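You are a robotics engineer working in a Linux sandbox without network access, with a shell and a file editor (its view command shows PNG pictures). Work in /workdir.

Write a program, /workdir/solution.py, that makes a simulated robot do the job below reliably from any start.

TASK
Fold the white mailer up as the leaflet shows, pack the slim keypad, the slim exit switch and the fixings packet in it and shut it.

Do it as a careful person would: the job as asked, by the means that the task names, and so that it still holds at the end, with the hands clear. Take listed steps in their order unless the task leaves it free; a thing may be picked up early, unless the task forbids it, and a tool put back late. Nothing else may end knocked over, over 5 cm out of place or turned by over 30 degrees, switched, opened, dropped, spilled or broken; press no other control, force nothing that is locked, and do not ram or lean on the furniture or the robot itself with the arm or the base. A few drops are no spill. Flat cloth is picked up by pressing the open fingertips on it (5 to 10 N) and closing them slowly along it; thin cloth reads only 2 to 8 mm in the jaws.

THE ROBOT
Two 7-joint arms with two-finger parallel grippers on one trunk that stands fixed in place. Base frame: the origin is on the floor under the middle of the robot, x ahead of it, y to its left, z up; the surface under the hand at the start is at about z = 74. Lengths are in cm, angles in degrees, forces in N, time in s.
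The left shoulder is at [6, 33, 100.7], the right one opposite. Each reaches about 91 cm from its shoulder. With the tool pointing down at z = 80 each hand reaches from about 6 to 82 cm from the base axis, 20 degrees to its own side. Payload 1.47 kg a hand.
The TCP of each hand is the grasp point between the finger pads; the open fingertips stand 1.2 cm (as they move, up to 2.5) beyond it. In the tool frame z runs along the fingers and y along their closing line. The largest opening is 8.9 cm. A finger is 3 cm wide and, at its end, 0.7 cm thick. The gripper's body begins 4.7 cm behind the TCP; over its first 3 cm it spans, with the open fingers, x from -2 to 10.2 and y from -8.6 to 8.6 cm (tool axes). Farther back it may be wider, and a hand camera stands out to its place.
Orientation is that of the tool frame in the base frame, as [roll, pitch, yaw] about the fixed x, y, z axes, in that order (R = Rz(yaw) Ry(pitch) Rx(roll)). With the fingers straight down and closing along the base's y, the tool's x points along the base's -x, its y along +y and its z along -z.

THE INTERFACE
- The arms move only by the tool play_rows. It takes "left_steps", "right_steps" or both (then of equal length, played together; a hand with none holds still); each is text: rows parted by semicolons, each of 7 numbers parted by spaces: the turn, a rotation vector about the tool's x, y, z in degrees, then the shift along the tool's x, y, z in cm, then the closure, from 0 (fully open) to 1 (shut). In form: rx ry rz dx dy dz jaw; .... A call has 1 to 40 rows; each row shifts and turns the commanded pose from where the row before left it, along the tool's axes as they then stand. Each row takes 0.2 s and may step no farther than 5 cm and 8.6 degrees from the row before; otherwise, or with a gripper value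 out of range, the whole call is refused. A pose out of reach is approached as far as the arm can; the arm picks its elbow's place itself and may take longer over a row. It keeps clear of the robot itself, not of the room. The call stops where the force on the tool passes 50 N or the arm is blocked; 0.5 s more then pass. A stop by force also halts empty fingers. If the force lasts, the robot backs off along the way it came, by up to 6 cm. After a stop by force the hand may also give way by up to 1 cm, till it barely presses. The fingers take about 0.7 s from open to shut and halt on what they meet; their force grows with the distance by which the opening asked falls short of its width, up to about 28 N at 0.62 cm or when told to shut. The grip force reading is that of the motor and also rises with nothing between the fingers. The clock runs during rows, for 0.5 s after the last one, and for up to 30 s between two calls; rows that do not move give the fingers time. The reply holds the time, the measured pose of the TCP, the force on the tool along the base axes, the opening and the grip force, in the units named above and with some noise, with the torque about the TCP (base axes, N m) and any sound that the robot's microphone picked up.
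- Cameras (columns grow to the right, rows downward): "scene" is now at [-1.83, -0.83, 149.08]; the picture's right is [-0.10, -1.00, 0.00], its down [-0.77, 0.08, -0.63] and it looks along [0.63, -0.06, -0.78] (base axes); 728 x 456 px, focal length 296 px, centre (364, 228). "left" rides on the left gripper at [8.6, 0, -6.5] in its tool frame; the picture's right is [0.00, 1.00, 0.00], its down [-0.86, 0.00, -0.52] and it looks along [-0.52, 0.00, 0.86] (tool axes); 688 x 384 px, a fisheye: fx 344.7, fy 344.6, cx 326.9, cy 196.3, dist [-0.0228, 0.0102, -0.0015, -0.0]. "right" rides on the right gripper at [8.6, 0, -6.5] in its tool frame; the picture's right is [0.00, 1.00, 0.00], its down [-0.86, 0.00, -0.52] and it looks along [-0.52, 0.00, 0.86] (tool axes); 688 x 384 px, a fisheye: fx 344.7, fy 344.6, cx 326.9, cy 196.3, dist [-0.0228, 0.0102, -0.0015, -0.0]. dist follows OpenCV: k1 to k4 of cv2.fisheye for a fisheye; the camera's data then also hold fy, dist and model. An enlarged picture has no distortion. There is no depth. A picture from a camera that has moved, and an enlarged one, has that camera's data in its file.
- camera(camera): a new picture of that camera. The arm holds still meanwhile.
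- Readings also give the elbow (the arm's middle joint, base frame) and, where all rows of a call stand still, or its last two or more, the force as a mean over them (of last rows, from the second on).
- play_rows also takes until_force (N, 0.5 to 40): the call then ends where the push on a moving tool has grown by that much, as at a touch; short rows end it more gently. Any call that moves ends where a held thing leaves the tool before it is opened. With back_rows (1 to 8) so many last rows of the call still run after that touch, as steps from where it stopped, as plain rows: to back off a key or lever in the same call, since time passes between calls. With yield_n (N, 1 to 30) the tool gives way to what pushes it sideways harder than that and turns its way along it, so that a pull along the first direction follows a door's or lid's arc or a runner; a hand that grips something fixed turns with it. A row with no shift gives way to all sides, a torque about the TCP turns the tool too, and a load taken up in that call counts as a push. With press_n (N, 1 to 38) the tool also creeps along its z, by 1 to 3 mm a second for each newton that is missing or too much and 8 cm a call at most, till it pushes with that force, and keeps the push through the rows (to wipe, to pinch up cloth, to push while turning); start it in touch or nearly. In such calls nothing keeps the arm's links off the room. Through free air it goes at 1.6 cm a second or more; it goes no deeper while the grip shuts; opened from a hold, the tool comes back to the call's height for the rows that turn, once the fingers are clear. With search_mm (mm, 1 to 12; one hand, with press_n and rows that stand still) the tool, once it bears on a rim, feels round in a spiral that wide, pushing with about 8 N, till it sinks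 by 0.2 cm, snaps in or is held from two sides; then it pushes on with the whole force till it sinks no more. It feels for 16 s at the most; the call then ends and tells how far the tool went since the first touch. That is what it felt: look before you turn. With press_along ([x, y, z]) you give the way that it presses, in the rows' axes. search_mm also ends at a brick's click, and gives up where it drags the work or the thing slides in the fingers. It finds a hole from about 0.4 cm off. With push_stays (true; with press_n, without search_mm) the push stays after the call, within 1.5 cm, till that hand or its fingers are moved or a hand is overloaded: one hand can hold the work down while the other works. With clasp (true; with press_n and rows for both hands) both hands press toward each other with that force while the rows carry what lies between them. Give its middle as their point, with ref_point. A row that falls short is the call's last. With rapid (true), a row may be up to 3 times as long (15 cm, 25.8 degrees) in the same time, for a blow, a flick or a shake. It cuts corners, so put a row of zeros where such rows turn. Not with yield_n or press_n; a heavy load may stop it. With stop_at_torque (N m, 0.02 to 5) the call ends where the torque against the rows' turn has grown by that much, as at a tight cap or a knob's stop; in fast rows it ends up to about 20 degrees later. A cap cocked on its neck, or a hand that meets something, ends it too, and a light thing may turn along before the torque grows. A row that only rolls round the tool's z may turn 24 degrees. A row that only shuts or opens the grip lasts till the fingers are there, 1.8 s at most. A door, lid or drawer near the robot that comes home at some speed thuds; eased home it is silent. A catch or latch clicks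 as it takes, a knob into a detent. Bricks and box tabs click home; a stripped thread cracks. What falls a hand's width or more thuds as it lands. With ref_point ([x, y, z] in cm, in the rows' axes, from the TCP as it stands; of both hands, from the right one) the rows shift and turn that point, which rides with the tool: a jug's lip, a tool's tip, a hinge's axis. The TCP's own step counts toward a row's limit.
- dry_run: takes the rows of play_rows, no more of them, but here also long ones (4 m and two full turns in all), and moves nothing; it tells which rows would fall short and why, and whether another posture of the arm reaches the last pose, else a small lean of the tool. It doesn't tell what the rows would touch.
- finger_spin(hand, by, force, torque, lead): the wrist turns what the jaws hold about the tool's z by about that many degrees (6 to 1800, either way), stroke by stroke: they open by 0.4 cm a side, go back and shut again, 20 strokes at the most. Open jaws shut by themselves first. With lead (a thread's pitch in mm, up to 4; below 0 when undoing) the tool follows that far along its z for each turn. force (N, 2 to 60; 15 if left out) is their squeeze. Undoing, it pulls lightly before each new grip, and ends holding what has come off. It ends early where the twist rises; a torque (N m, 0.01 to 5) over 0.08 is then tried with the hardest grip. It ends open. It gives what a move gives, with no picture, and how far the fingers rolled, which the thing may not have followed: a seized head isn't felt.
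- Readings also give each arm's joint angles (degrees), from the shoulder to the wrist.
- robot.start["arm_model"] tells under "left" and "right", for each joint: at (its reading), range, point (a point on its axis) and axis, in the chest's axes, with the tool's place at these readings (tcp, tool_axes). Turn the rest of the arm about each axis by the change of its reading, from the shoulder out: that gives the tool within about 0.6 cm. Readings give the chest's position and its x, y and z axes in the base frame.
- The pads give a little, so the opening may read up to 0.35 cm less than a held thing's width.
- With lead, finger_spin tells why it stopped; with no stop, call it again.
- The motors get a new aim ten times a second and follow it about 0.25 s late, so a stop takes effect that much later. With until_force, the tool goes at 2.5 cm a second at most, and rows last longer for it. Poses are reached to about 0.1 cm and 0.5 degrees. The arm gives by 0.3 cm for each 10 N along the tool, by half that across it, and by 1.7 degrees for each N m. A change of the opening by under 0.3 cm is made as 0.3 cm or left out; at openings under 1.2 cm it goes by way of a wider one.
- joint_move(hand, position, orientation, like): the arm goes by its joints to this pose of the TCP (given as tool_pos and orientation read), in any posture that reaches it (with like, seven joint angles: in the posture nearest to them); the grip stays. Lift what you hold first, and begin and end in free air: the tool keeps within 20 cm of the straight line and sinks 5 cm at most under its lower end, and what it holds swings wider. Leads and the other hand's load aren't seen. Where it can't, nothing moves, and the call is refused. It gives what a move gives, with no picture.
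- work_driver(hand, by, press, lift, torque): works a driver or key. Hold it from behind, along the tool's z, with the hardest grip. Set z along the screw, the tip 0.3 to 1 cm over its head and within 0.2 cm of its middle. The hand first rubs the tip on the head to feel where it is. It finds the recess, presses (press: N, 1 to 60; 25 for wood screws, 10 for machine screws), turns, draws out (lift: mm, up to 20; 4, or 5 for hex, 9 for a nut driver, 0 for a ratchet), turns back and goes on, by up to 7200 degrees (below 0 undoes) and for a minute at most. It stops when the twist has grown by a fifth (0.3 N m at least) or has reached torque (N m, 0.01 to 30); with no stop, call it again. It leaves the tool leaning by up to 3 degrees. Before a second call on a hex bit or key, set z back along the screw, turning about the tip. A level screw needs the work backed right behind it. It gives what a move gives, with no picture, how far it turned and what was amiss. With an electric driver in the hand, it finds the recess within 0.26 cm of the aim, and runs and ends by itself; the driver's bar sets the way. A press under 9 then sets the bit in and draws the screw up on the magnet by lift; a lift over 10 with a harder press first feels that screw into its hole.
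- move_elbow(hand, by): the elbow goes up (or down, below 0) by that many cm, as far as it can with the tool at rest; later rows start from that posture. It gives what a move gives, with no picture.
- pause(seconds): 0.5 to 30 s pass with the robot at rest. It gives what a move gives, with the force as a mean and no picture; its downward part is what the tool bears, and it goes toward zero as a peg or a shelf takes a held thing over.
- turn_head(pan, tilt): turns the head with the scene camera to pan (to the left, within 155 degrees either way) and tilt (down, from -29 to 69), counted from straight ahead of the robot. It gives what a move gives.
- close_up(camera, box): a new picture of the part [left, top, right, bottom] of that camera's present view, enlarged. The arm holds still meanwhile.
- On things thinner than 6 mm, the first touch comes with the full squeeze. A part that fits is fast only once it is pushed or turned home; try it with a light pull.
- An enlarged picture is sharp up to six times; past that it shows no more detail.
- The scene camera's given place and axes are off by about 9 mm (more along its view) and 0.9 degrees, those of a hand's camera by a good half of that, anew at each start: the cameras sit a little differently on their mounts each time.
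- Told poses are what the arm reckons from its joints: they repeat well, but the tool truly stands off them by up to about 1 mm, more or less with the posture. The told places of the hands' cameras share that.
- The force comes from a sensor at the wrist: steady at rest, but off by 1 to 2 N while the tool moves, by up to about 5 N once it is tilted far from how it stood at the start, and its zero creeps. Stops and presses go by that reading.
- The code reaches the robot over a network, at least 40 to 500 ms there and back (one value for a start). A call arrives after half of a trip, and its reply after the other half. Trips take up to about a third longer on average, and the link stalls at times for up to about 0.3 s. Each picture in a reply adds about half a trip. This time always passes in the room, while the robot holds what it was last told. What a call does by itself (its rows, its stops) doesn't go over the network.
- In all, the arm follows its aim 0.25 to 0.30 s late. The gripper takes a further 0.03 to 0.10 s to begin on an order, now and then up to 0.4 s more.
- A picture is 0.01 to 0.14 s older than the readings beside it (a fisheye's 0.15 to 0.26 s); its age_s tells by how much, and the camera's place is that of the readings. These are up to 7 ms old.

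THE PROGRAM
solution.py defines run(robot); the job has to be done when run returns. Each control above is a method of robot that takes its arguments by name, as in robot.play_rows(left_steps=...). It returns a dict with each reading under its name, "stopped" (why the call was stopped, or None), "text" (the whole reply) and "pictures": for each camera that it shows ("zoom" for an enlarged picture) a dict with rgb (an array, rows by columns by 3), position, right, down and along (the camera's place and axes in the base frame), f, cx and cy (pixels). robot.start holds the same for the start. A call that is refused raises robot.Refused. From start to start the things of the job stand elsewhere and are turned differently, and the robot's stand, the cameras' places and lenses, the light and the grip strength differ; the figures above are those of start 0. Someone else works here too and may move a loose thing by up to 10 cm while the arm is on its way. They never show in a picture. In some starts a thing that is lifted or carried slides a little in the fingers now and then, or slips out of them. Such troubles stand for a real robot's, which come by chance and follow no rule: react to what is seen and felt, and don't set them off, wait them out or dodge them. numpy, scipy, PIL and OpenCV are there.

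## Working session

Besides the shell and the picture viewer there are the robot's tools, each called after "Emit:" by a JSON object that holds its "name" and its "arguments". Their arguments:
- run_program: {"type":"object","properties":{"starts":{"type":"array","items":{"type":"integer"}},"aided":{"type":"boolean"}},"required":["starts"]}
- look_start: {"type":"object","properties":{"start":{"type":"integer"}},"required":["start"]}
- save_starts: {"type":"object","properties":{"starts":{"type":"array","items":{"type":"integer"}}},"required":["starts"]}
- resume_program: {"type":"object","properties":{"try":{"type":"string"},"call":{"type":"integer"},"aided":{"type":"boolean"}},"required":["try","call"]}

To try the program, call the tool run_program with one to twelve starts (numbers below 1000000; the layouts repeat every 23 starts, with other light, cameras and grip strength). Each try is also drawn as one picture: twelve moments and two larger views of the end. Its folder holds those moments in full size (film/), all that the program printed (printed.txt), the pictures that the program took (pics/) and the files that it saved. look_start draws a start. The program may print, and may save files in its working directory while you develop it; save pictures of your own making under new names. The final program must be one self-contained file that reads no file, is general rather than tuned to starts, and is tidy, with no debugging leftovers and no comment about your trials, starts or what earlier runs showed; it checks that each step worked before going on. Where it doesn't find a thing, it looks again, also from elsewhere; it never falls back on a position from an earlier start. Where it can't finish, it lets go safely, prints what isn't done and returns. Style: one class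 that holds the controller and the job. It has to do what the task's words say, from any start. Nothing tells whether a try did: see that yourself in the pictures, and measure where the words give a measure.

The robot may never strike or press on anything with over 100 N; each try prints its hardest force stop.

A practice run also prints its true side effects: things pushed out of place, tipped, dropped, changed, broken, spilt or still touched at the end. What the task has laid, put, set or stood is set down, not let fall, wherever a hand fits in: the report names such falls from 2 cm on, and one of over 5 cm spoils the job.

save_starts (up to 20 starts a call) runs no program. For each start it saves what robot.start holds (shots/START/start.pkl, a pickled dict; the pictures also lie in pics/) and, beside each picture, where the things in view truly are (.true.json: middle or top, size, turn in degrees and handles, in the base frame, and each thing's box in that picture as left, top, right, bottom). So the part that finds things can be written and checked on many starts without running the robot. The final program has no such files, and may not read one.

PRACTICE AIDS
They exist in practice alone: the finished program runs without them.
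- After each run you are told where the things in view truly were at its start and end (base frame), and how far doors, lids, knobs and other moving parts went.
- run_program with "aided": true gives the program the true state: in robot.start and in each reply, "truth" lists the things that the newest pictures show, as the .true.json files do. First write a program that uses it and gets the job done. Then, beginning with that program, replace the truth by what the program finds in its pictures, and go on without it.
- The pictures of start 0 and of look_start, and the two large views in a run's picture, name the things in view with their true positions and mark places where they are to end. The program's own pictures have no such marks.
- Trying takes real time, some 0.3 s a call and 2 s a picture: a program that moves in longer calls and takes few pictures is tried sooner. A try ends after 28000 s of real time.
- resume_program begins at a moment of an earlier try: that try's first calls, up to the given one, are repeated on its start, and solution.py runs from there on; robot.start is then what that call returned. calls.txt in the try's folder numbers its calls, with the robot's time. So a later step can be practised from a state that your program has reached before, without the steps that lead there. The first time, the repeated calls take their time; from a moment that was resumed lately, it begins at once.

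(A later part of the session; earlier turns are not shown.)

```bash
cd /workdir && ls && wc -l prog.py dev.py && cat solution.py && sed -n 1,420p prog.py
```

```text
__pycache__
core.py
data
dev.py
drv.py
ex.sh
job.py
kin.py
lay.py
lg.sh
lib.py
pics
prog.py
prog_v1.py
runs
sheet.py
shots
showm.py
sight.py
solution.py
start0
stats0.py
summ.py
t_cal.py
t_grasp.py
t_meas.py
t_vis.py
vis.py
 1083 prog.py
  121 dev.py
 1204 total
import sys; sys.path.insert(0,'/workdir')
from dev import *
def run(robot): drive(robot,lambda d:d.run())
"""Folds a roll-end mailer from its flat blank, packs three things in it and shuts it.

The mailer's frame has its origin in the middle of the base panel, on the table: u runs to the right,
v towards the lid and z up. `side` is +1 for the right half and -1 for the left. Lengths are in cm,
angles in degrees, forces in N.
"""
import re
from contextlib import suppress

import cv2
import numpy as np
from scipy.ndimage import gaussian_filter1d, map_coordinates
from scipy.optimize import least_squares
from scipy.spatial.transform import Rotation as Rot

SIDE = {'left': -1, 'right': 1}
OTHER = {'left': 'right', 'right': 'left'}
SHOULDER = {'left': (6, 33, 100.7), 'right': (6, -33, 100.7)}
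U, V, Z = np.eye(3)
DOWN = -Z
OPEN = 8.88
TABLE = 74.0
ITEMS = {'keypad': (4.4, 9.6), 'exit switch': (4.2, 8.6), 'fixings packet': (4.6, 7.0)}
HALF_OUTLINE = [(0, -12.2), (10, -12.2), (13.6, -11.95), (15.7, -10.6), (15.7, -6.3), (16.4, -6.3), (16.6, -5.9),
                (23, -5.55), (23, 5.55), (16.6, 5.9), (16.4, 6.3), (15.7, 6.3), (15.7, 10.55), (13.6, 11.9), (9.3, 12.2),
                (11, 13.1), (14.4, 17.5), (14.4, 21.8), (9.2, 23.5), (8.7, 24.3), (8.7, 28), (7, 29.7)]
OUTLINE = np.array(HALF_OUTLINE + [(-u, v) for u, v in HALF_OUTLINE[:0:-1]])
PIVOT = np.array([0.0, 6.0])
BENCH_Y = -7.0
MARKS = {'keypad': ('dark', 12), 'exit switch': ('green', 2), 'fixings packet': ('orange', 5)}
TRIES = 5


class Setback(Exception):
    """A step has not worked."""


# ---------------------------------------------------------------- geometry

def vec(*numbers):
    return np.array(numbers, float)


def unit(v):
    return np.asarray(v, float) / np.linalg.norm(v)


def sind(angle):
    return np.sin(np.radians(angle))


def cosd(angle):
    return np.cos(np.radians(angle))


def wrap(angle):
    return (angle + 180) % 360 - 180


def turn_z(angle):
    return Rot.from_euler('z', angle, degrees=True).as_matrix()


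def placed(points, pose):
    """Points of the mailer's frame in the base frame, for a pose (x, y, yaw) of the mailer."""
    return np.asarray(points, float) @ turn_z(pose[2]).T + (pose[0], pose[1], TABLE)


def axes(z, x):
    z = unit(z)
    x = unit(x - z * np.dot(x, z))
    return np.c_[x, np.cross(z, x), z]


def lean(direction, angle):
    """A tool axis that points down, with the fingertips leading in a direction."""
    return DOWN * cosd(angle) + direction * sind(angle)


def ray(angle):
    """The direction of a panel that has tipped from upright towards the front of the box."""
    return Z * cosd(angle) - V * sind(angle)


def tip_length(width):
    """How far the fingertips stand beyond the TCP."""
    return np.sqrt(5.5 ** 2 - (width / 2 - 0.9) ** 2) - 3.004


def split(hand, frame):
    """An orientation as a lean and a heading, the heading within the wrist's range."""
    axis = np.cross(DOWN, frame[:, 2])
    tilt = axis / max(np.linalg.norm(axis), 1e-9) * np.arccos(np.clip(-frame[2, 2], -1, 1))
    x = Rot.from_rotvec(-tilt).apply(frame[:, 0])
    middle = 45 * SIDE[hand]
    return np.r_[tilt, np.radians(middle + wrap(np.degrees(np.arctan2(x[1], x[0])) - middle))]


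def join(parts):
    return Rot.from_rotvec(parts[:3]).as_matrix() @ axes(DOWN, vec(np.cos(parts[3]), np.sin(parts[3]), 0))


def over_table(place, height, heading, width, pitch=0, roll=0):
    """A waypoint (TCP, orientation, opening) with the fingertips' middle over a place on the table."""
    frame = axes(DOWN, vec(cosd(heading), sind(heading), 0)) @ Rot.from_euler('yx', (-pitch, roll), degrees=True).as_matrix()
    return vec(place[0], place[1], TABLE + height) - frame[:, 2] * tip_length(width), frame, width


def stretch(hand, waypoint):
    """How much of its length the arm needs for a waypoint, as a fraction."""
    point, frame, _ = waypoint
    arm = point - 26.5 * frame[:, 2] - SHOULDER[hand]
    along = arm @ frame[:, 2]
    return np.hypot(along, np.linalg.norm(arm - along * frame[:, 2]) - 7.6) / 62.5


# ---------------------------------------------------------------- pictures

def edge_points(*edges):
    """Rows of (point, outward direction, run) along edges of the mailer's right half, and their mirror images."""
    rows = []
    for start, end, out in edges:
        run = vec(*end) - start
        rows += [(p, unit(out), unit(run)) for p in np.linspace(start, end, 2 + int(np.linalg.norm(run) / 0.4))]
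    return np.r_[rows, np.array(rows) * (-1, 1, 1)]


def flat(start, end):
    return (*start, 0.2), (*end, 0.2), (end[1] - start[1], start[0] - end[0], 0)


SIDE_EDGES = edge_points(flat((17.2, -5.86), (22.5, -5.57)), flat((23, -1.6), (23, 1.6)), flat((22.5, 5.58), (17.2, 5.87)))
FRONT_EDGES = edge_points(flat((1.7, -12.2), (9.5, -12.2)), flat((15.72, -10.2), (15.72, -6.8)))
BACK_EDGES = edge_points(flat((15.72, 6.8), (15.72, 10.2)), flat((14.39, 18), (14.39, 21.3)), flat((13.9, 21.92), (10, 23.26)),
                         flat((8.73, 24.8), (8.73, 27.6)), flat((6.2, 29.68), (0.3, 29.68)))
BLANK_EDGES = np.r_[SIDE_EDGES, FRONT_EDGES, BACK_EDGES]
FOOT_EDGES = edge_points(((0.2, -6.25, 0.05), (9.4, -6.25, 0.05), (0, -1, -1)))
RIM_EDGES = edge_points(((10.42, -5.5, 6.25), (10.42, 4.5, 6.25), U))


def project(picture, points, fix):
    """Pixels of points of the base frame; `fix` is the camera's mounting error (turn, shift)."""
    seen = (points - picture['position']) @ np.c_[picture['right'], picture['down'], picture['along']]
    x, y, z = np.moveaxis((seen - fix[3:]) @ Rot.from_rotvec(fix[:3], degrees=True).as_matrix(), -1, 0)
    if picture.get('model') == 'fisheye':
        radius = np.hypot(x, y) + 1e-9
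        angle = np.arctan2(radius, z)
        scale = angle * np.polyval([*picture['dist'][::-1], 1], angle ** 2) / radius
    else:
        scale = 1 / np.maximum(z, 1e-3)
    return np.stack([picture['cx'] + picture['f'] * scale * x, picture['cy'] + picture.get('fy', picture['f']) * scale * y], -1)


def tones(rgb):
    red, green, blue = np.moveaxis(np.log(rgb.astype(np.float32) + 4), -1, 0)
    return np.stack([red - green, green - blue, green], -1)


def wood_tone(picture):
    whole = tones(picture['rgb'][::4, ::4])
    warm = whole[(whole[..., 0] + whole[..., 1] > 0.48) & (whole[..., 2] > 3.8)]
    if not len(warm):
        raise Setback('the table is not in view')
    return np.median(warm, 0)


def whiteness(picture):
    """An image that is near 0 on wood, lit or shaded, and near 1 on the white card."""
    red, yellow, bright = wood_tone(picture)
    return picture['rgb'] @ vec(-np.exp(-red - yellow), 0, 1) * 1.35 / np.exp(bright)


def colours(picture, fix, points, last_row=None):
    """Colour classes at a table of points of the base frame, told apart by how they differ from the wood."""
    pixels = project(picture, points, fix).astype(np.float32)
    rgb = cv2.GaussianBlur(picture['rgb'], (0, 0), 0.7)
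    seen = (pixels >= 0).all(-1) & (pixels < (rgb.shape[1] - 1, last_row or rgb.shape[0] - 1)).all(-1)
    red, yellow, bright = np.moveaxis(tones(cv2.remap(rgb, pixels, None, cv2.INTER_LINEAR)) - wood_tone(picture), -1, 0)
    plain = red + yellow < -0.35
    wood = (abs(red) < 0.16) & ~plain
    classes = dict(wood=wood, lit_wood=wood & (bright > -0.3), green=red < -0.6, orange=red > 0.22,
                   dark=plain & (bright < -0.6), light=plain & (bright >= -0.6))
    return {name: (mask & seen).astype(np.float32) for name, mask in classes.items()}


def lattice(low, high, cell, height=0.0):
    """A level table of points, with its rows along the first axis."""
    first, second = np.meshgrid(np.arange(low[0], high[0], cell), np.arange(low[1], high[1], cell), indexing='ij')
    return np.dstack([first, second, np.full(first.shape, height)])


def plan_view(picture, fix, low, high, height, cell, last_row=None):
    points = lattice(low, high, cell, TABLE + height)
    return dict(colours(picture, fix, points, last_row), grid=points[..., :2], cell=cell)


def filled(shape, polygons):
    """A mask of polygons whose corners are given as (row, column)."""
    mask = np.zeros(shape, np.uint8)
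    for corners in polygons:
        cv2.fillPoly(mask, [np.round(corners[:, ::-1] * 16).astype(np.int32)], 1, shift=4)
    return mask


def match(view, inside, around, polygon, angles, allowed=1):
    """The best (score, place, angle) for a polygon that is filled with one map and ringed by another."""
    cell, best = view['cell'], (-np.inf, None, None)
    half = int((np.linalg.norm(polygon, axis=1).max() + 1.5) / cell)
    ring = cv2.getStructuringElement(cv2.MORPH_ELLIPSE, (2 * int(1.2 / cell) + 1,) * 2)
    for angle in angles:
        body = filled((2 * half + 1,) * 2, [polygon @ turn_z(angle)[:2, :2].T / cell + half])
        score = allowed * sum(cv2.filter2D(image, -1, mask / np.float32(mask.sum()), borderType=cv2.BORDER_CONSTANT)
                              for image, mask in ((inside, body), (around, cv2.dilate(body, ring) - body)))
        cell_at = np.unravel_index(score.argmax(), score.shape)
        if score[cell_at] > best[0]:
            best = score[cell_at], view['grid'][cell_at], angle
    return best


def rectangle(length, width):
    return vec(length, width) / 2 * [(1, 1), (-1, 1), (-1, -1), (1, -1)]


def match_item(view, name, angles, allowed=1):
    """The place of a thing and the direction of its long side, or None."""
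    inside, around = {'keypad': (1.25 * view['dark'], -1.5 * view['dark']),
                      'exit switch': (0.9 * view['light'] + 2 * view['green'], -view['light'] - view['orange']),
                      'fixings packet': (1.6 * view['orange'] + 0.6 * view['light'], -1.6 * view['orange'])}[name]
    score, place, angle = match(view, inside, around, rectangle(*ITEMS[name][::-1]), angles, allowed)
    return (place, angle) if score > 0.6 else None


def match_blank(view):
    score, place, yaw = match(view, view['light'] - view['wood'], view['wood'] - 0.5 * view['light'],
                              OUTLINE - PIVOT, range(-180, 180, 3))
    if score < 0.9:
        raise Setback('the flat mailer is not in view')
    return vec(*place - turn_z(yaw)[:2, :2] @ PIVOT, yaw)


def find_edges(picture, fix, edges, pose, reach):
    """Where the white card ends near its expected edges: the edge points, their pixels and weights from pixels to cm."""
    steps = np.linspace(-reach - 0.4, reach + 0.4, 61)
    pixels = project(picture, placed(edges[:, None, 0] + steps[:, None] * edges[:, None, 1], pose), fix)
    white = map_coordinates(whiteness(picture), [pixels[..., 1], pixels[..., 0]], order=1, cval=np.nan)
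    pitch = np.median(np.linalg.norm(pixels[:, 31] - pixels[:, 30], axis=1))
    fall = -gaussian_filter1d(white, max(1.0, 1 / pitch), order=1)
    span = int(np.ceil(0.35 / (steps[1] - steps[0])))
    rows = np.flatnonzero(np.isfinite(white).all(1))
    k = fall[rows, span:-span].argmax(1) + span
    before, peak, after = (fall[rows, k + i] for i in (-1, 0, 1))
    offset = np.interp(k + 0.5 * (before - after) / np.minimum(before + after - 2 * peak, -1e-9), np.arange(61), steps)
    good = (white[rows, k - span] > 1.3 * white[rows, k + span].clip(0) + 0.2) & (peak >= np.maximum(before, after))
    edges = edges[rows[good]]
    spots = edges[:, 0] + offset[good, None] * edges[:, 1]
    pixel, out, run = (project(picture, placed(spots + d, pose), fix) for d in (0, 0.1 * edges[:, 1], 0.1 * edges[:, 2]))
    across = (run - pixel)[:, ::-1] * (1, -1)
    return edges, pixel, across * 0.1 / np.sum(across * (out - pixel), 1, keepdims=True)


def misses(picture, fix, found, pose):
    edges, pixel, weight = found
    return np.sum((project(picture, placed(edges[:, 0], pose), fix) - pixel) * weight, 1)


def adjust(views, pose, fixes, free=(), scatter=0.08):
    """The mailer's pose, and the errors of the cameras in `free`, that best suit views (camera, picture, found edges)."""
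    def unpack(x):
        return x[:3], {**fixes, **dict(zip(free, x[3:].reshape(-1, 6)))}

    def residuals(x):
        trial, fix = unpack(x)
        miss = np.concatenate([misses(picture, fix[camera], found, trial) for camera, picture, found in views]) / scatter
        return np.r_[scatter * np.sign(miss) * np.sqrt(np.log1p(miss ** 2)), 0.12 * x[3:], 0.02 * (x[:3] - pose)]
    return unpack(least_squares(residuals, np.concatenate([pose, *[fixes[camera] for camera in free]]), max_nfev=40).x)


def align(camera, picture, edges, pose, fixes, free=(), reaches=(1.6, 0.7, 0.35)):
    """Draws the model's edges onto those of one picture; gives the pose, the camera errors and the edges that agree."""
    for reach in reaches:
        found = find_edges(picture, fixes[camera], edges, pose, reach)
        pose, fixes = adjust([(camera, picture, found)], pose, fixes, free, reach / 5)
    good = abs(misses(picture, fixes[camera], found, pose)) < 0.15
    return pose, fixes, [part[good] for part in found]


def search(picture, fix, edges, pose):
    """The pose, within a wide range around a given one, at which the edges best part the card from its ground."""
    white = cv2.GaussianBlur(whiteness(picture).clip(0, 0.5), (0, 0), 1.5)
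    shifts, best = lattice((-13, -13), (13, 13), 0.5).reshape(-1, 1, 3), (-np.inf, None)
    for turn in range(-36, 37, 3):
        inner, outer = (cv2.remap(white, project(picture, placed(edges[::2, 0] + gap * edges[::2, 1], pose + (0, 0, turn)) + shifts, fix)
                                  .astype(np.float32), None, cv2.INTER_LINEAR) for gap in (-0.6, 0.6))
        score = (inner - outer).mean(1)
        if score.max() > best[0]:
            best = score.max(), pose + shifts[score.argmax(), 0] + (0, 0, turn)
    return best[1]


class MailerJob:
    """The controller of the two arms, and the job."""

    def __init__(self, robot):
        self.robot = robot
        self.now = robot.start
        self.scene = robot.start['pictures']['scene']
        self.width = {hand: min(self.now[hand + '_width'], OPEN) for hand in SIDE}
        self.fixes = {camera: np.zeros(6) for camera in ('scene', 'left', 'right')}
        self.pose = vec(0, 0, 0)
        self.edges = BLANK_EDGES
        self.calibrated = False
        self.bench = None
        self.holder = None
        self.carrier = None
        self.origin = None
        self.clicked = False

    # ------------------------------------------------------------ readings

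    def take(self, reply):
        self.now = reply
        self.clicked |= bool(re.search('^heard.*click', reply['text'], re.MULTILINE))
        return reply

    def tool(self, hand):
        return vec(*self.now[hand + '_tool_pos']), Rot.from_euler('xyz', self.now[hand + '_orientation'], degrees=True).as_matrix()

    def tip(self, hand):
        """The middle of the fingertips in the mailer's frame."""
        point, frame = self.tool(hand)
        return (point + frame[:, 2] * tip_length(self.opening(hand)) - placed((0, 0, 0), self.pose)) @ turn_z(self.pose[2])

    def force(self, hand):
        return vec(*self.now[hand + '_contact_force']) @ turn_z(self.pose[2])

    def opening(self, hand):
        return self.now[hand + '_width']

    def wait(self, seconds):
        self.take(self.robot.pause(seconds=seconds))

    # ------------------------------------------------------------ motion

    def at(self, point, z, x, width=0.0, pad=None):
        """A waypoint with the fingertips' middle, or the tip of the pad on the side `pad`, at a point of the mailer's frame."""
        frame = axes(z, x)
        offset = frame[:, 2] * tip_length(width)
        if pad is not None:
            offset = offset + frame[:, 1] * np.sign(frame[:, 1] @ pad) * width / 2
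        return placed(point - offset, self.pose), turn_z(self.pose[2]) @ frame, width

    def moved(self, waypoint, by):
        return waypoint[0] + turn_z(self.pose[2]) @ by, *waypoint[1:]

    def here(self, hand, by=(0, 0, 0), width=None):
        return self.moved((*self.tool(hand), self.width[hand] if width is None else width), by)

    def subdivide(self, paths, step, turn):
        """Equally many poses for each hand, none farther from the one before than a step and a turn."""
        last = {hand: self.here(hand) for hand in paths}
        poses = {hand: [] for hand in paths}
        for i in range(max(map(len, paths.values()))):
            goal = {hand: path[min(i, len(path) - 1)] for hand, path in paths.items()}
            ends = {hand: (split(hand, last[hand][1]), split(hand, goal[hand][1])) for hand in paths}
            size = max(max(np.linalg.norm(goal[hand][0] - last[hand][0]) / step,
                           np.degrees(np.linalg.norm((b - a)[:3]) + abs(b - a)[3]) / turn) for hand, (a, b) in ends.items())
            for t in np.linspace(0, 1, max(1, int(np.ceil(size - 1e-6))) + 1)[1:]:
                for hand, (a, b) in ends.items():
                    point, width = ((1 - t) * last[hand][k] + t * goal[hand][k] for k in (0, 2))
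                    poses[hand].append((point, join(a + t * (b - a)), width))
            last = goal
        return poses

    def rows(self, hand, poses):
        point, frame = self.tool(hand)
        rows = []
        for goal, turned, width in poses:
            row = *Rot.from_matrix(frame.T @ turned).as_rotvec(degrees=True), *(goal - point) @ frame, np.clip(1 - width / OPEN, 0, 1)
            rows.append(' '.join('%.4f' % number for number in row))
            point, frame = goal, turned
        return ';'.join(rows)

    def move_both(self, paths, step=4.0, turn=8.0, **options):
        """Plays paths of waypoints; True if a touch that was asked for ended them."""
        while all(paths.values()):
            poses = self.subdivide(paths, step, turn)
            reply = self.take(self.robot.play_rows(**{hand + '_steps': self.rows(hand, poses[hand][:40]) for hand in poses}, **options))
            stop = reply['stopped'] or ''
            row = re.search(r'row (\d+)', stop)
            done = min(int(row.group(1)) if row else 40, 40, *map(len, poses.values()))
            self.width.update({hand: poses[hand][max(done, 1) - 1][2] for hand in poses})
            if 'out of reach' in reply['text']:
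                raise Setback('a pose is out of reach')
            if 'as much as was asked' in stop:
                return True
            if stop and 'held thing' not in stop:
                raise Setback(stop)
            if self.carrier and self.now[self.carrier + '_grasp_force'] < 3:
                self.carrier = None
                raise Setback('the thing has slipped from the fingers')
            paths = {hand: path[done:] for hand, path in poses.items()}
        return False

    def move(self, hand, *path, **options):
        return self.move_both({hand: list(path)}, **options)

    def shift(self, hand, by, **options):
        return self.move(hand, self.here(hand, by), **options)

    def touch(self, hand, depth=2.0, force=3.0):
        if not self.shift(hand, DOWN * depth, step=0.25, until_force=force):
            raise Setback('the hand met nothing')

    def along(self, hand, direction):
        return [float(c) for c in turn_z(self.pose[2]) @ unit(direction) @ self.tool(hand)[1]]

    def press(self, hand, force, direction=DOWN, rows=3, **options):
        self.move(hand, *[self.here(hand)] * rows, press_n=force, press_along=self.along(hand, direction), **options)

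    def ease_off(self, *hands):
```

```bash
cd /workdir && sed -n 420,760p prog.py
```

```text
    def ease_off(self, *hands):
        """Lifts hands that bear on something, so that the next rows start from where they truly are."""
        low = [hand for hand in hands if self.tip(hand)[2] < 1.5 or np.linalg.norm(self.force(hand)) > 8]
        if low:
            self.move_both({hand: [self.here(hand, 2 * Z)] for hand in low}, step=1.5)

    def transfer(self, goals, height):
        """Up to a height over the table, across and down; the last of the way gently."""
        self.ease_off(*goals)
        level = TABLE + height + 2.4
        paths = {}
        for hand, (goal, frame, width) in goals.items():
            point, *rest = self.here(hand)
            paths[hand] = [(vec(*point[:2], max(level, point[2])), *rest)]
            paths[hand] += [(vec(*goal[:2], min(max(level, goal[2]), goal[2] + rise)), frame, width) for rise in (50, 3, 1.4, 0.5, 0)]
        self.move_both(paths)

    def aside(self, *hands, height=12):
        self.transfer({hand: over_table((34, -52 * SIDE[hand]), 25, 180, OPEN) for hand in hands}, height)

    def settle_posture(self, *hands):
        """Brings arms that stand aside into the posture from which the folding goes within all joints' ranges."""
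        for hand in hands:
            with suppress(Setback):
                self.transfer({hand: over_table((44, -34 * SIDE[hand]), 26, 180, OPEN)}, 26)
            self.take(self.robot.joint_move(hand=hand, position=[46, -32 * SIDE[hand], 101], orientation=[180, 0, 180],
                                            like=[-50, 30, 70, 120, -30, 70, -140]))

    # ------------------------------------------------------------ looking

    def zoom(self, points):
        """An enlarged picture of the scene camera that holds the given points."""
        pixels = project(self.scene, np.asarray(points, float), self.fixes['scene'])
        size = self.scene['rgb'].shape[1::-1]
        box = np.clip([pixels.min(0), pixels.max(0)], 0, size).astype(int)
        return self.robot.close_up(camera='scene', box=box.ravel().tolist())['pictures']['zoom']

    def hand_picture(self, hand):
        self.wait(0.5)
        return self.robot.camera(camera=hand)['pictures'][hand]

    def table_view(self, picture, height):
        """A plan of the table, with the mask `top` of its surface."""
        view = plan_view(picture, self.fixes['scene'], (15, -75), (105, 80), height, 0.35)
        count, labels, stats, _ = cv2.connectedComponentsWithStats(cv2.morphologyEx(view['lit_wood'], cv2.MORPH_OPEN, np.ones((5, 5))).astype(np.uint8))
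        large = np.isin(labels, [i for i in range(1, count) if stats[i, cv2.CC_STAT_AREA] * 0.35 ** 2 > 250])
        if not large.any():
            raise Setback('the table is not in view')
        hull = cv2.convexHull(np.argwhere(large).astype(np.int32))[:, 0]
        return dict(view, top=filled(large.shape, [hull]))

    def table_picture(self):
        self.aside('left', 'right')
        return self.zoom([(x, y, TABLE) for x in (24, 102) for y in (-66, 66)])

    def mailer_picture(self):
        return self.zoom(placed([(u, v, 0) for u in (-26, 26) for v in (-14, 31)], self.pose))

    def find_item(self, picture, name):
        """A thing's place and direction from a picture of the table, or else from the hands' cameras."""
        view = self.table_view(picture, 0.8)
        seen = match_item(view, name, range(0, 180, 6), cv2.erode(view['top'], np.ones((5, 5))))
        for hand, x, y in [(hand, x, -y * SIDE[hand]) for hand in SIDE for x, y in ((48, 42), (58, 20))]:
            if seen:
                return seen
            self.transfer({hand: over_table((x, y), 28, 180, OPEN)}, 28)
            near = plan_view(self.hand_picture(hand), self.fixes[hand], (x - 16, y - 28), (x + 32, y + 28), 0.8, 0.35, last_row=235)
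            seen = match_item(near, name, range(0, 180, 6))
            self.aside(hand)
        if not seen:
            raise Setback('the %s is nowhere to be seen' % name)
        return seen

    def survey_blank(self, picture):
        """Finds the flat mailer, and its place at the table's front edge, where the front wall overhangs."""
        guess = match_blank(plan_view(picture, self.fixes['scene'], (15, -60), (105, 65), 0.2, 0.5))
        self.pose, self.fixes, found = align('scene', picture, BLANK_EDGES, guess, self.fixes, () if self.calibrated else ['scene'])
        if len(found[0]) < 0.5 * len(BLANK_EDGES):
            raise Setback('the mailer is not seen clearly')
        view = self.table_view(picture, 0)
        near = abs(view['grid'][0, :, 1] - BENCH_Y) < 20
        self.bench = vec(np.median(view['grid'][view['top'][:, near].argmax(0), 0, 0]) + 7.2, BENCH_Y, -90)
        return view, found

    def calibrate(self):
        """Finds the mounting errors of the three cameras from views of the flat mailer."""
        picture = self.table_picture()
        views = [('scene', picture, self.survey_blank(picture)[1])]
        for hand, side in SIDE.items():
            for u, v, heading in ((9, -6, 180), (-7, -6, 180), (3, 16, 0), (12, 6, -75 * side)):
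                self.move(hand, over_table(placed((u * side, v, 0), self.pose), 23, heading, OPEN))
                picture = self.hand_picture(hand)
                middle = placed((*PIVOT, 0), self.pose)
                guess = match_blank(plan_view(picture, self.fixes[hand], middle - 36, middle + 36, 0.2, 0.5))
                views.append((hand, picture, align(hand, picture, BLANK_EDGES, guess, self.fixes, [hand])[2]))
            self.aside(hand)
        pose, fixes = adjust(views, self.pose, self.fixes, list(self.fixes), 0.5)
        for camera, picture, found in views:
            if len(found[0]) < 100 or np.median(abs(misses(picture, fixes[camera], found, pose))) > 0.3:
                raise Setback('the views of the mailer disagree')
        self.pose, self.fixes, self.calibrated = pose, fixes, True

    def wood_share(self, picture, points):
        return colours(picture, self.fixes['scene'], placed(points, self.pose).reshape(1, -1, 3))['wood'].mean()

    def measure(self):
        """Follows the mailer by those of its edges that the arms leave in view; gives the picture."""
        picture = self.mailer_picture()
        pose, _, (edges, *_) = align('scene', picture, self.edges, self.pose, self.fixes)
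        point, run = edges[:, 0], edges[:, 2]
        grip = np.c_[run[:, 1], -run[:, 0], -np.sum(run[:, :2] * point[:, :2], 1) / 10]
        if np.linalg.eigvalsh(grip.T @ grip)[0] > 4:
            self.pose = pose
        if self.wood_share(picture, self.edges[:, 0] - 0.5 * self.edges[:, 1]) > 0.15:
            raise Setback('the mailer has moved')
        return picture

    def sees(self, edges):
        """Whether the mailer shows these edges where they belong."""
        picture = self.measure()
        return len(find_edges(picture, self.fixes['scene'], edges, self.pose, 0.35)[0]) > 0.4 * len(edges)

    def is_packed(self, picture, name):
        colour, area = MARKS[name]
        inside = colours(picture, self.fixes['scene'], placed(lattice((-9, -3), (9, 6), 0.2, 1.9), self.pose))
        return inside[colour].sum() * 0.2 ** 2 > area

    def anchor(self, hand):
        """A hand that has shut on a side of the box tells where that side is."""
        self.pose[:2] = placed((self.tip(hand)[0] - 10 * SIDE[hand], 0, 0), self.pose)[:2]

    # ------------------------------------------------------------ the three things

    def plan_grasp(self, hand, place, angle, width):
        """The most upright grasp (heading, pitch, roll) that the arm reaches."""
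        middle = 150 * SIDE[hand]
        square = min((angle, angle + 180), key=lambda a: abs(wrap(a - middle)))
        tilts = sorted(((pitch - 8 + 3 * abs(roll) + abs(skew), turn + skew, pitch, roll) for turn in (square, square + 180)
                        for pitch in range(8, 37, 4) for roll in (0, -5, 5, -10, 10) for skew in (0, -12, 12, -24, 24)), key=lambda t: t[0])
        for _, heading, pitch, roll in tilts:
            if abs(wrap(heading - 85 * SIDE[hand])) < 110 and stretch(hand, over_table(place, 9, heading, width, pitch, roll)) < 1:
                return heading, pitch, roll
        raise Setback('a thing lies out of reach')

    def grasp_height(self, name, pitch, roll):
        return 0.25 + 1.5 * sind(pitch) + (ITEMS[name][0] / 2 + 2) * abs(sind(roll))

    def pick(self, name):
        """Takes a thing by its long sides; gives the hand and the grasp's tilt."""
        width = ITEMS[name][0]
        seen = self.find_item(self.table_picture(), name)
        hand = 'left' if seen[0][1] > BENCH_Y + 5 else 'right'
        for _ in range(4):
            reach = seen[0] - SHOULDER[hand][:2]
            place = seen[0] - unit(reach) * np.clip(np.linalg.norm(reach) - 81, 0, 4)
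            heading, *tilt = self.plan_grasp(hand, place, seen[1], width)
            self.transfer({hand: over_table(place, 9, heading, width + 3, *tilt)}, 12)
            view = plan_view(self.hand_picture(hand), self.fixes[hand], seen[0] - 16, seen[0] + 16, 0.8, 0.14, last_row=262)
            aimed, seen = seen, match_item(view, name, range(0, 180, 2))
            if not seen:
                raise Setback('the %s is not where it was seen' % name)
            if np.linalg.norm(seen[0] - aimed[0]) < 2.5 and abs(sind(seen[1] - aimed[1])) < 0.35:
                break
        heading, *tilt = self.plan_grasp(hand, *seen, width)
        point, frame, _ = over_table(seen[0], self.grasp_height(name, *tilt), heading, width, *tilt)
        self.move(hand, (point + 4 * Z, frame, width + 3), (point + 2.5 * Z, frame, width + 3))
        if self.move(hand, (point, frame, width + 3), step=0.5, until_force=5):
            raise Setback('the fingers came down on the %s' % name)
        self.move(hand, *[(point, frame, width - 0.5)] * 5)
        if abs(self.opening(hand) - width) > 0.4 or self.now[hand + '_grasp_force'] < 6:
            raise Setback('the %s is not in the fingers' % name)
        self.carrier, self.origin = hand, (name, (point, frame, self.width[hand]))
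        self.shift(hand, 3 * Z, step=1)
        return hand, tilt

    def set_down(self, hand, name, waypoint):
        """Lowers a held thing from a little above a waypoint until it rests, and lets it go."""
        self.move(hand, self.moved(waypoint, 0.7 * Z), step=1.0)
        self.touch(hand, 1.6)
        self.let_go(hand, name, 2)

    def let_go(self, hand, name, clearance):
        self.carrier = None
        width = ITEMS[name][0] + clearance
        self.move(hand, *[self.here(hand, width=width)] * 3, self.here(hand, 3 * Z, width), step=1)

    def room(self, view):
        """For each cell of a plan, its distance from all that the mailer and the hands will sweep."""
        areas = [OUTLINE @ turn_z(self.pose[2])[:2, :2].T + self.pose[:2] + t * self.pivot_error() for t in np.linspace(0, 1, 8)]
        areas += [(rectangle(*size) + (0, v)) @ turn_z(-90)[:2, :2].T + self.bench[:2] for size, v in (((51, 56), 13), ((71, 10), 0))]
        swept = filled(view['top'].shape, [(area - view['grid'][0, 0]) / view['cell'] for area in areas])
        return cv2.distanceTransform(1 - swept, cv2.DIST_L2, 5) * view['cell']

    def clear_table(self):
        """Sets aside one thing that lies in the way or far off; False if there is none."""
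        picture = self.table_picture()
        view, _ = self.survey_blank(picture)
        room, grid = self.room(view), view['grid']
        for name in ITEMS:
            seen = self.find_item(picture, name)
            hand = 'left' if seen[0][1] > BENCH_Y + 5 else 'right'
            away = np.linalg.norm(grid - seen[0], axis=-1)
            reach = np.linalg.norm(grid - SHOULDER[hand][:2], axis=-1)
            if room.flat[away.argmin()] > 4.5 and reach.flat[away.argmin()] < 68:
                continue
            bare = cv2.morphologyEx(np.maximum(view['wood'], away < 6).astype(np.uint8), cv2.MORPH_CLOSE, np.ones((3, 3))) * view['top']
            free = cv2.distanceTransform(bare, cv2.DIST_L2, 5) * view['cell']
            merit = np.minimum(np.minimum(free, room), 7.5) - 0.01 * away - 100 * ((reach > 65) | ((grid[..., 1] - BENCH_Y) * SIDE[hand] > 0))
            spot = grid[np.unravel_index(merit.argmax(), merit.shape)]
            hand, tilt = self.pick(name)
            goal = over_table(spot, self.grasp_height(name, *tilt), 180, self.width[hand], *tilt)
            self.move(hand, self.moved(goal, 3 * Z), step=3)
            self.set_down(hand, name, goal)
            return True
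        return False

    def offset_in_hand(self, hand, name):
        """How far a thing held over the wood sits behind the fingers' middle, from where its front end is seen."""
        u, v, height = self.tip(hand)
        front = v - ITEMS[name][1] / 2
        strip = lattice((u - 1.2, front - 2), (u + 1.2, front + 2), 0.05, height - 0.45)
        wood = colours(self.hand_picture(hand), self.fixes[hand], placed(strip, self.pose))['wood'].mean(0) > 0.8
        offset = 0.05 * np.cumsum(2 * wood - 1).argmax() - 2
        if abs(offset) > 1.7:
            raise Setback('the %s has slid in the fingers' % name)
        return offset

    def pack(self, name, u):
        """Sets a thing down in the box, lengthwise from front to back."""
        self.aside('left', 'right')
        if self.is_packed(self.measure(), name):
            return
        if u == 0:
            self.spread('right')
        hand, tilt = self.pick(name)
        side, width = SIDE[hand], self.width[hand]

        def spot(u, v, rise):
            return over_table(placed((u, v, 0), self.pose), self.grasp_height(name, *tilt) + rise, self.pose[2] - 90, width, *tilt)
        self.move(hand, spot(30 * side, 3, 3), spot(21 * side, 3, 3), step=3)
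        self.measure()
        v = 0.3 - self.offset_in_hand(hand, name)
        self.move(hand, spot(21 * side, v, 3), spot(20 * side, v, 7.2), spot(u, v, 7.2), spot(u, v, 7.2), step=2.5)
        if not self.move(hand, spot(u, v, -0.7), step=0.4, until_force=3.5) or self.tip(hand)[2] > 3.2:
            raise Setback('the %s does not go in' % name)
        self.let_go(hand, name, 0.7)
        self.aside(hand)
        if not self.is_packed(self.measure(), name):
            raise Setback('the %s is not in the box' % name)

    def spread(self, hand):
        """Parts the two things in the box with the backs of the fingers, to make room for the third."""
        def spot(height, width):
            return self.at((0, 0.3, height), lean(V, 8), -V, width)
        self.transfer({hand: spot(3.5, 0)}, 9)
        self.move(hand, spot(1.1, 0), step=0.4, until_force=4)
        height = self.tip(hand)[2] + 0.1
        self.move(hand, *[spot(height, width) for width in (*np.linspace(0.4, 6.3, 15), 6.3, 6.3, 6.3, 5)], spot(3.5, 5))

    # ------------------------------------------------------------ bringing the blank to the table's edge

    def pivot_error(self):
        return (placed((*PIVOT, 0), self.bench) - placed((*PIVOT, 0), self.pose))[:2]

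    def slide_blank(self):
        """One stroke of sliding and turning the blank under the fingertips; False if it lies in place."""
        self.survey_blank(self.table_picture())
        shift, turn = self.pivot_error(), wrap(self.bench[2] - self.pose[2])
        if np.linalg.norm(shift) < 1.3 and abs(turn) < 3:
            return False
        pivot, turn = placed((*PIVOT, 0), self.pose)[:2], np.clip(turn, -64, 64)

        def fingers(hand, centre, angle, radius=13):
            return over_table(centre - SIDE[hand] * radius * turn_z(angle)[:2, 1], 1.0, 180 + angle / 2, 6)
        strokes = {hand: [fingers(hand, pivot, -turn / 2)] + [fingers(hand, pivot + shift, a) for a in np.linspace(-turn, turn, 9) / 2] for hand in SIDE}
        if max(stretch(hand, self.moved(strokes[hand][0], 5 * Z)) for hand in SIDE) > 1:
            hand = 'left' if pivot[1] > 0 else 'right'
            strokes = {hand: [fingers(hand, centre, 0, 0) for centre in (pivot, pivot + shift)]}
        self.transfer({hand: stroke[0] for hand, stroke in strokes.items()}, 6)
        for hand in strokes:
            self.touch(hand)
        self.move_both({hand: [self.here(hand)] * 3 for hand in strokes}, press_n=12)
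        self.move_both({hand: [(vec(*point[:2], self.tool(hand)[0][2]), *rest) for point, *rest in stroke[1:]] for hand, stroke in strokes.items()},
                       step=0.8, press_n=12)
        self.move_both({hand: [self.here(hand, 4 * Z)] for hand in strokes})
        return True

    # ------------------------------------------------------------ folding

    def hold_flat(self, hand, point, z, x, width=OPEN, force=32, height=5):
        """Presses the fingertips on a flat part of the mailer and leaves them so."""
        self.transfer({hand: self.at((*point, height), z, x, width)}, height)
        self.measure()
        self.transfer({hand: self.at((*point, 1.0), z, x, width)}, 0)
        self.touch(hand)
        self.press(hand, force, push_stays=True)

    def hold_base(self, hand):
        self.hold_flat(hand, (8.5 * SIDE[hand], 2), DOWN, -V, 7, 37, 8)

    def pinch(self, hand, v, height):
        """Shuts the fingers on what stands along the hand's side of the base; gives its thickness."""
        def spot(height, width):
            return self.at((10 * SIDE[hand], v, height), DOWN, -V, width)
        self.transfer({hand: spot(8.5, 4.5)}, 8.5)
        if self.move(hand, spot(4.5, 4.5), step=0.5, until_force=6):
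            raise Setback('a side of the box is in the way')
        self.move(hand, spot(height, 4.5), spot(height, 3), spot(height, 1.5), *[spot(height, 0)] * 4, step=1.5)
        return self.opening(hand)

    def hold_side(self, hand):
        """Pinches the ears or the finished wall of a side and draws them down, which squares the box and holds it."""
        if not 0.15 < self.pinch(hand, 0, 1.35) < 1.4:
            raise Setback('the %s side is not in the fingers' % hand)
        self.touch(hand, force=8)
        self.press(hand, 26, rows=10, push_stays=True)

    def hold_rim(self, hand):
        """Presses the box down by the top of a side wall, leaning out of the lid's way."""
        out = U * SIDE[hand]

        def spot(u, height):
            return self.at(out * u + (0, -1.8, height), lean(-out, 26), out, 6)
        self.move(hand, spot(24, 14))
        self.measure()
        self.move(hand, spot(13, 9.5), step=3)
        self.move(hand, spot(11.1, 6.8), step=1)
        self.touch(hand)
        if abs(self.tip(hand)[2] - 5.8) > 0.6:
            raise Setback('the hand has missed the rim')
        self.press(hand, 25, push_stays=True)

    def back_off(self, hand, distance=9):
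        """Opens shut fingers and draws them back along their length."""
        width = max(self.width[hand], 4.5)
        point, frame = self.tool(hand)
        self.move(hand, *[(point + 0.4 * Z, frame, width)] * 3, (point + Z - distance * frame[:, 2], frame, width), step=2)

    def swing(self, hand, out, length, start, end, force):
        """Takes the edge of a panel along its arc, pressing it towards its crease."""
        arc = [self.here(hand, (out * (cosd(a) - cosd(start)) + Z * (sind(a) - sind(start))) * length) for a in np.linspace(start, end, 4)[1:]]
```

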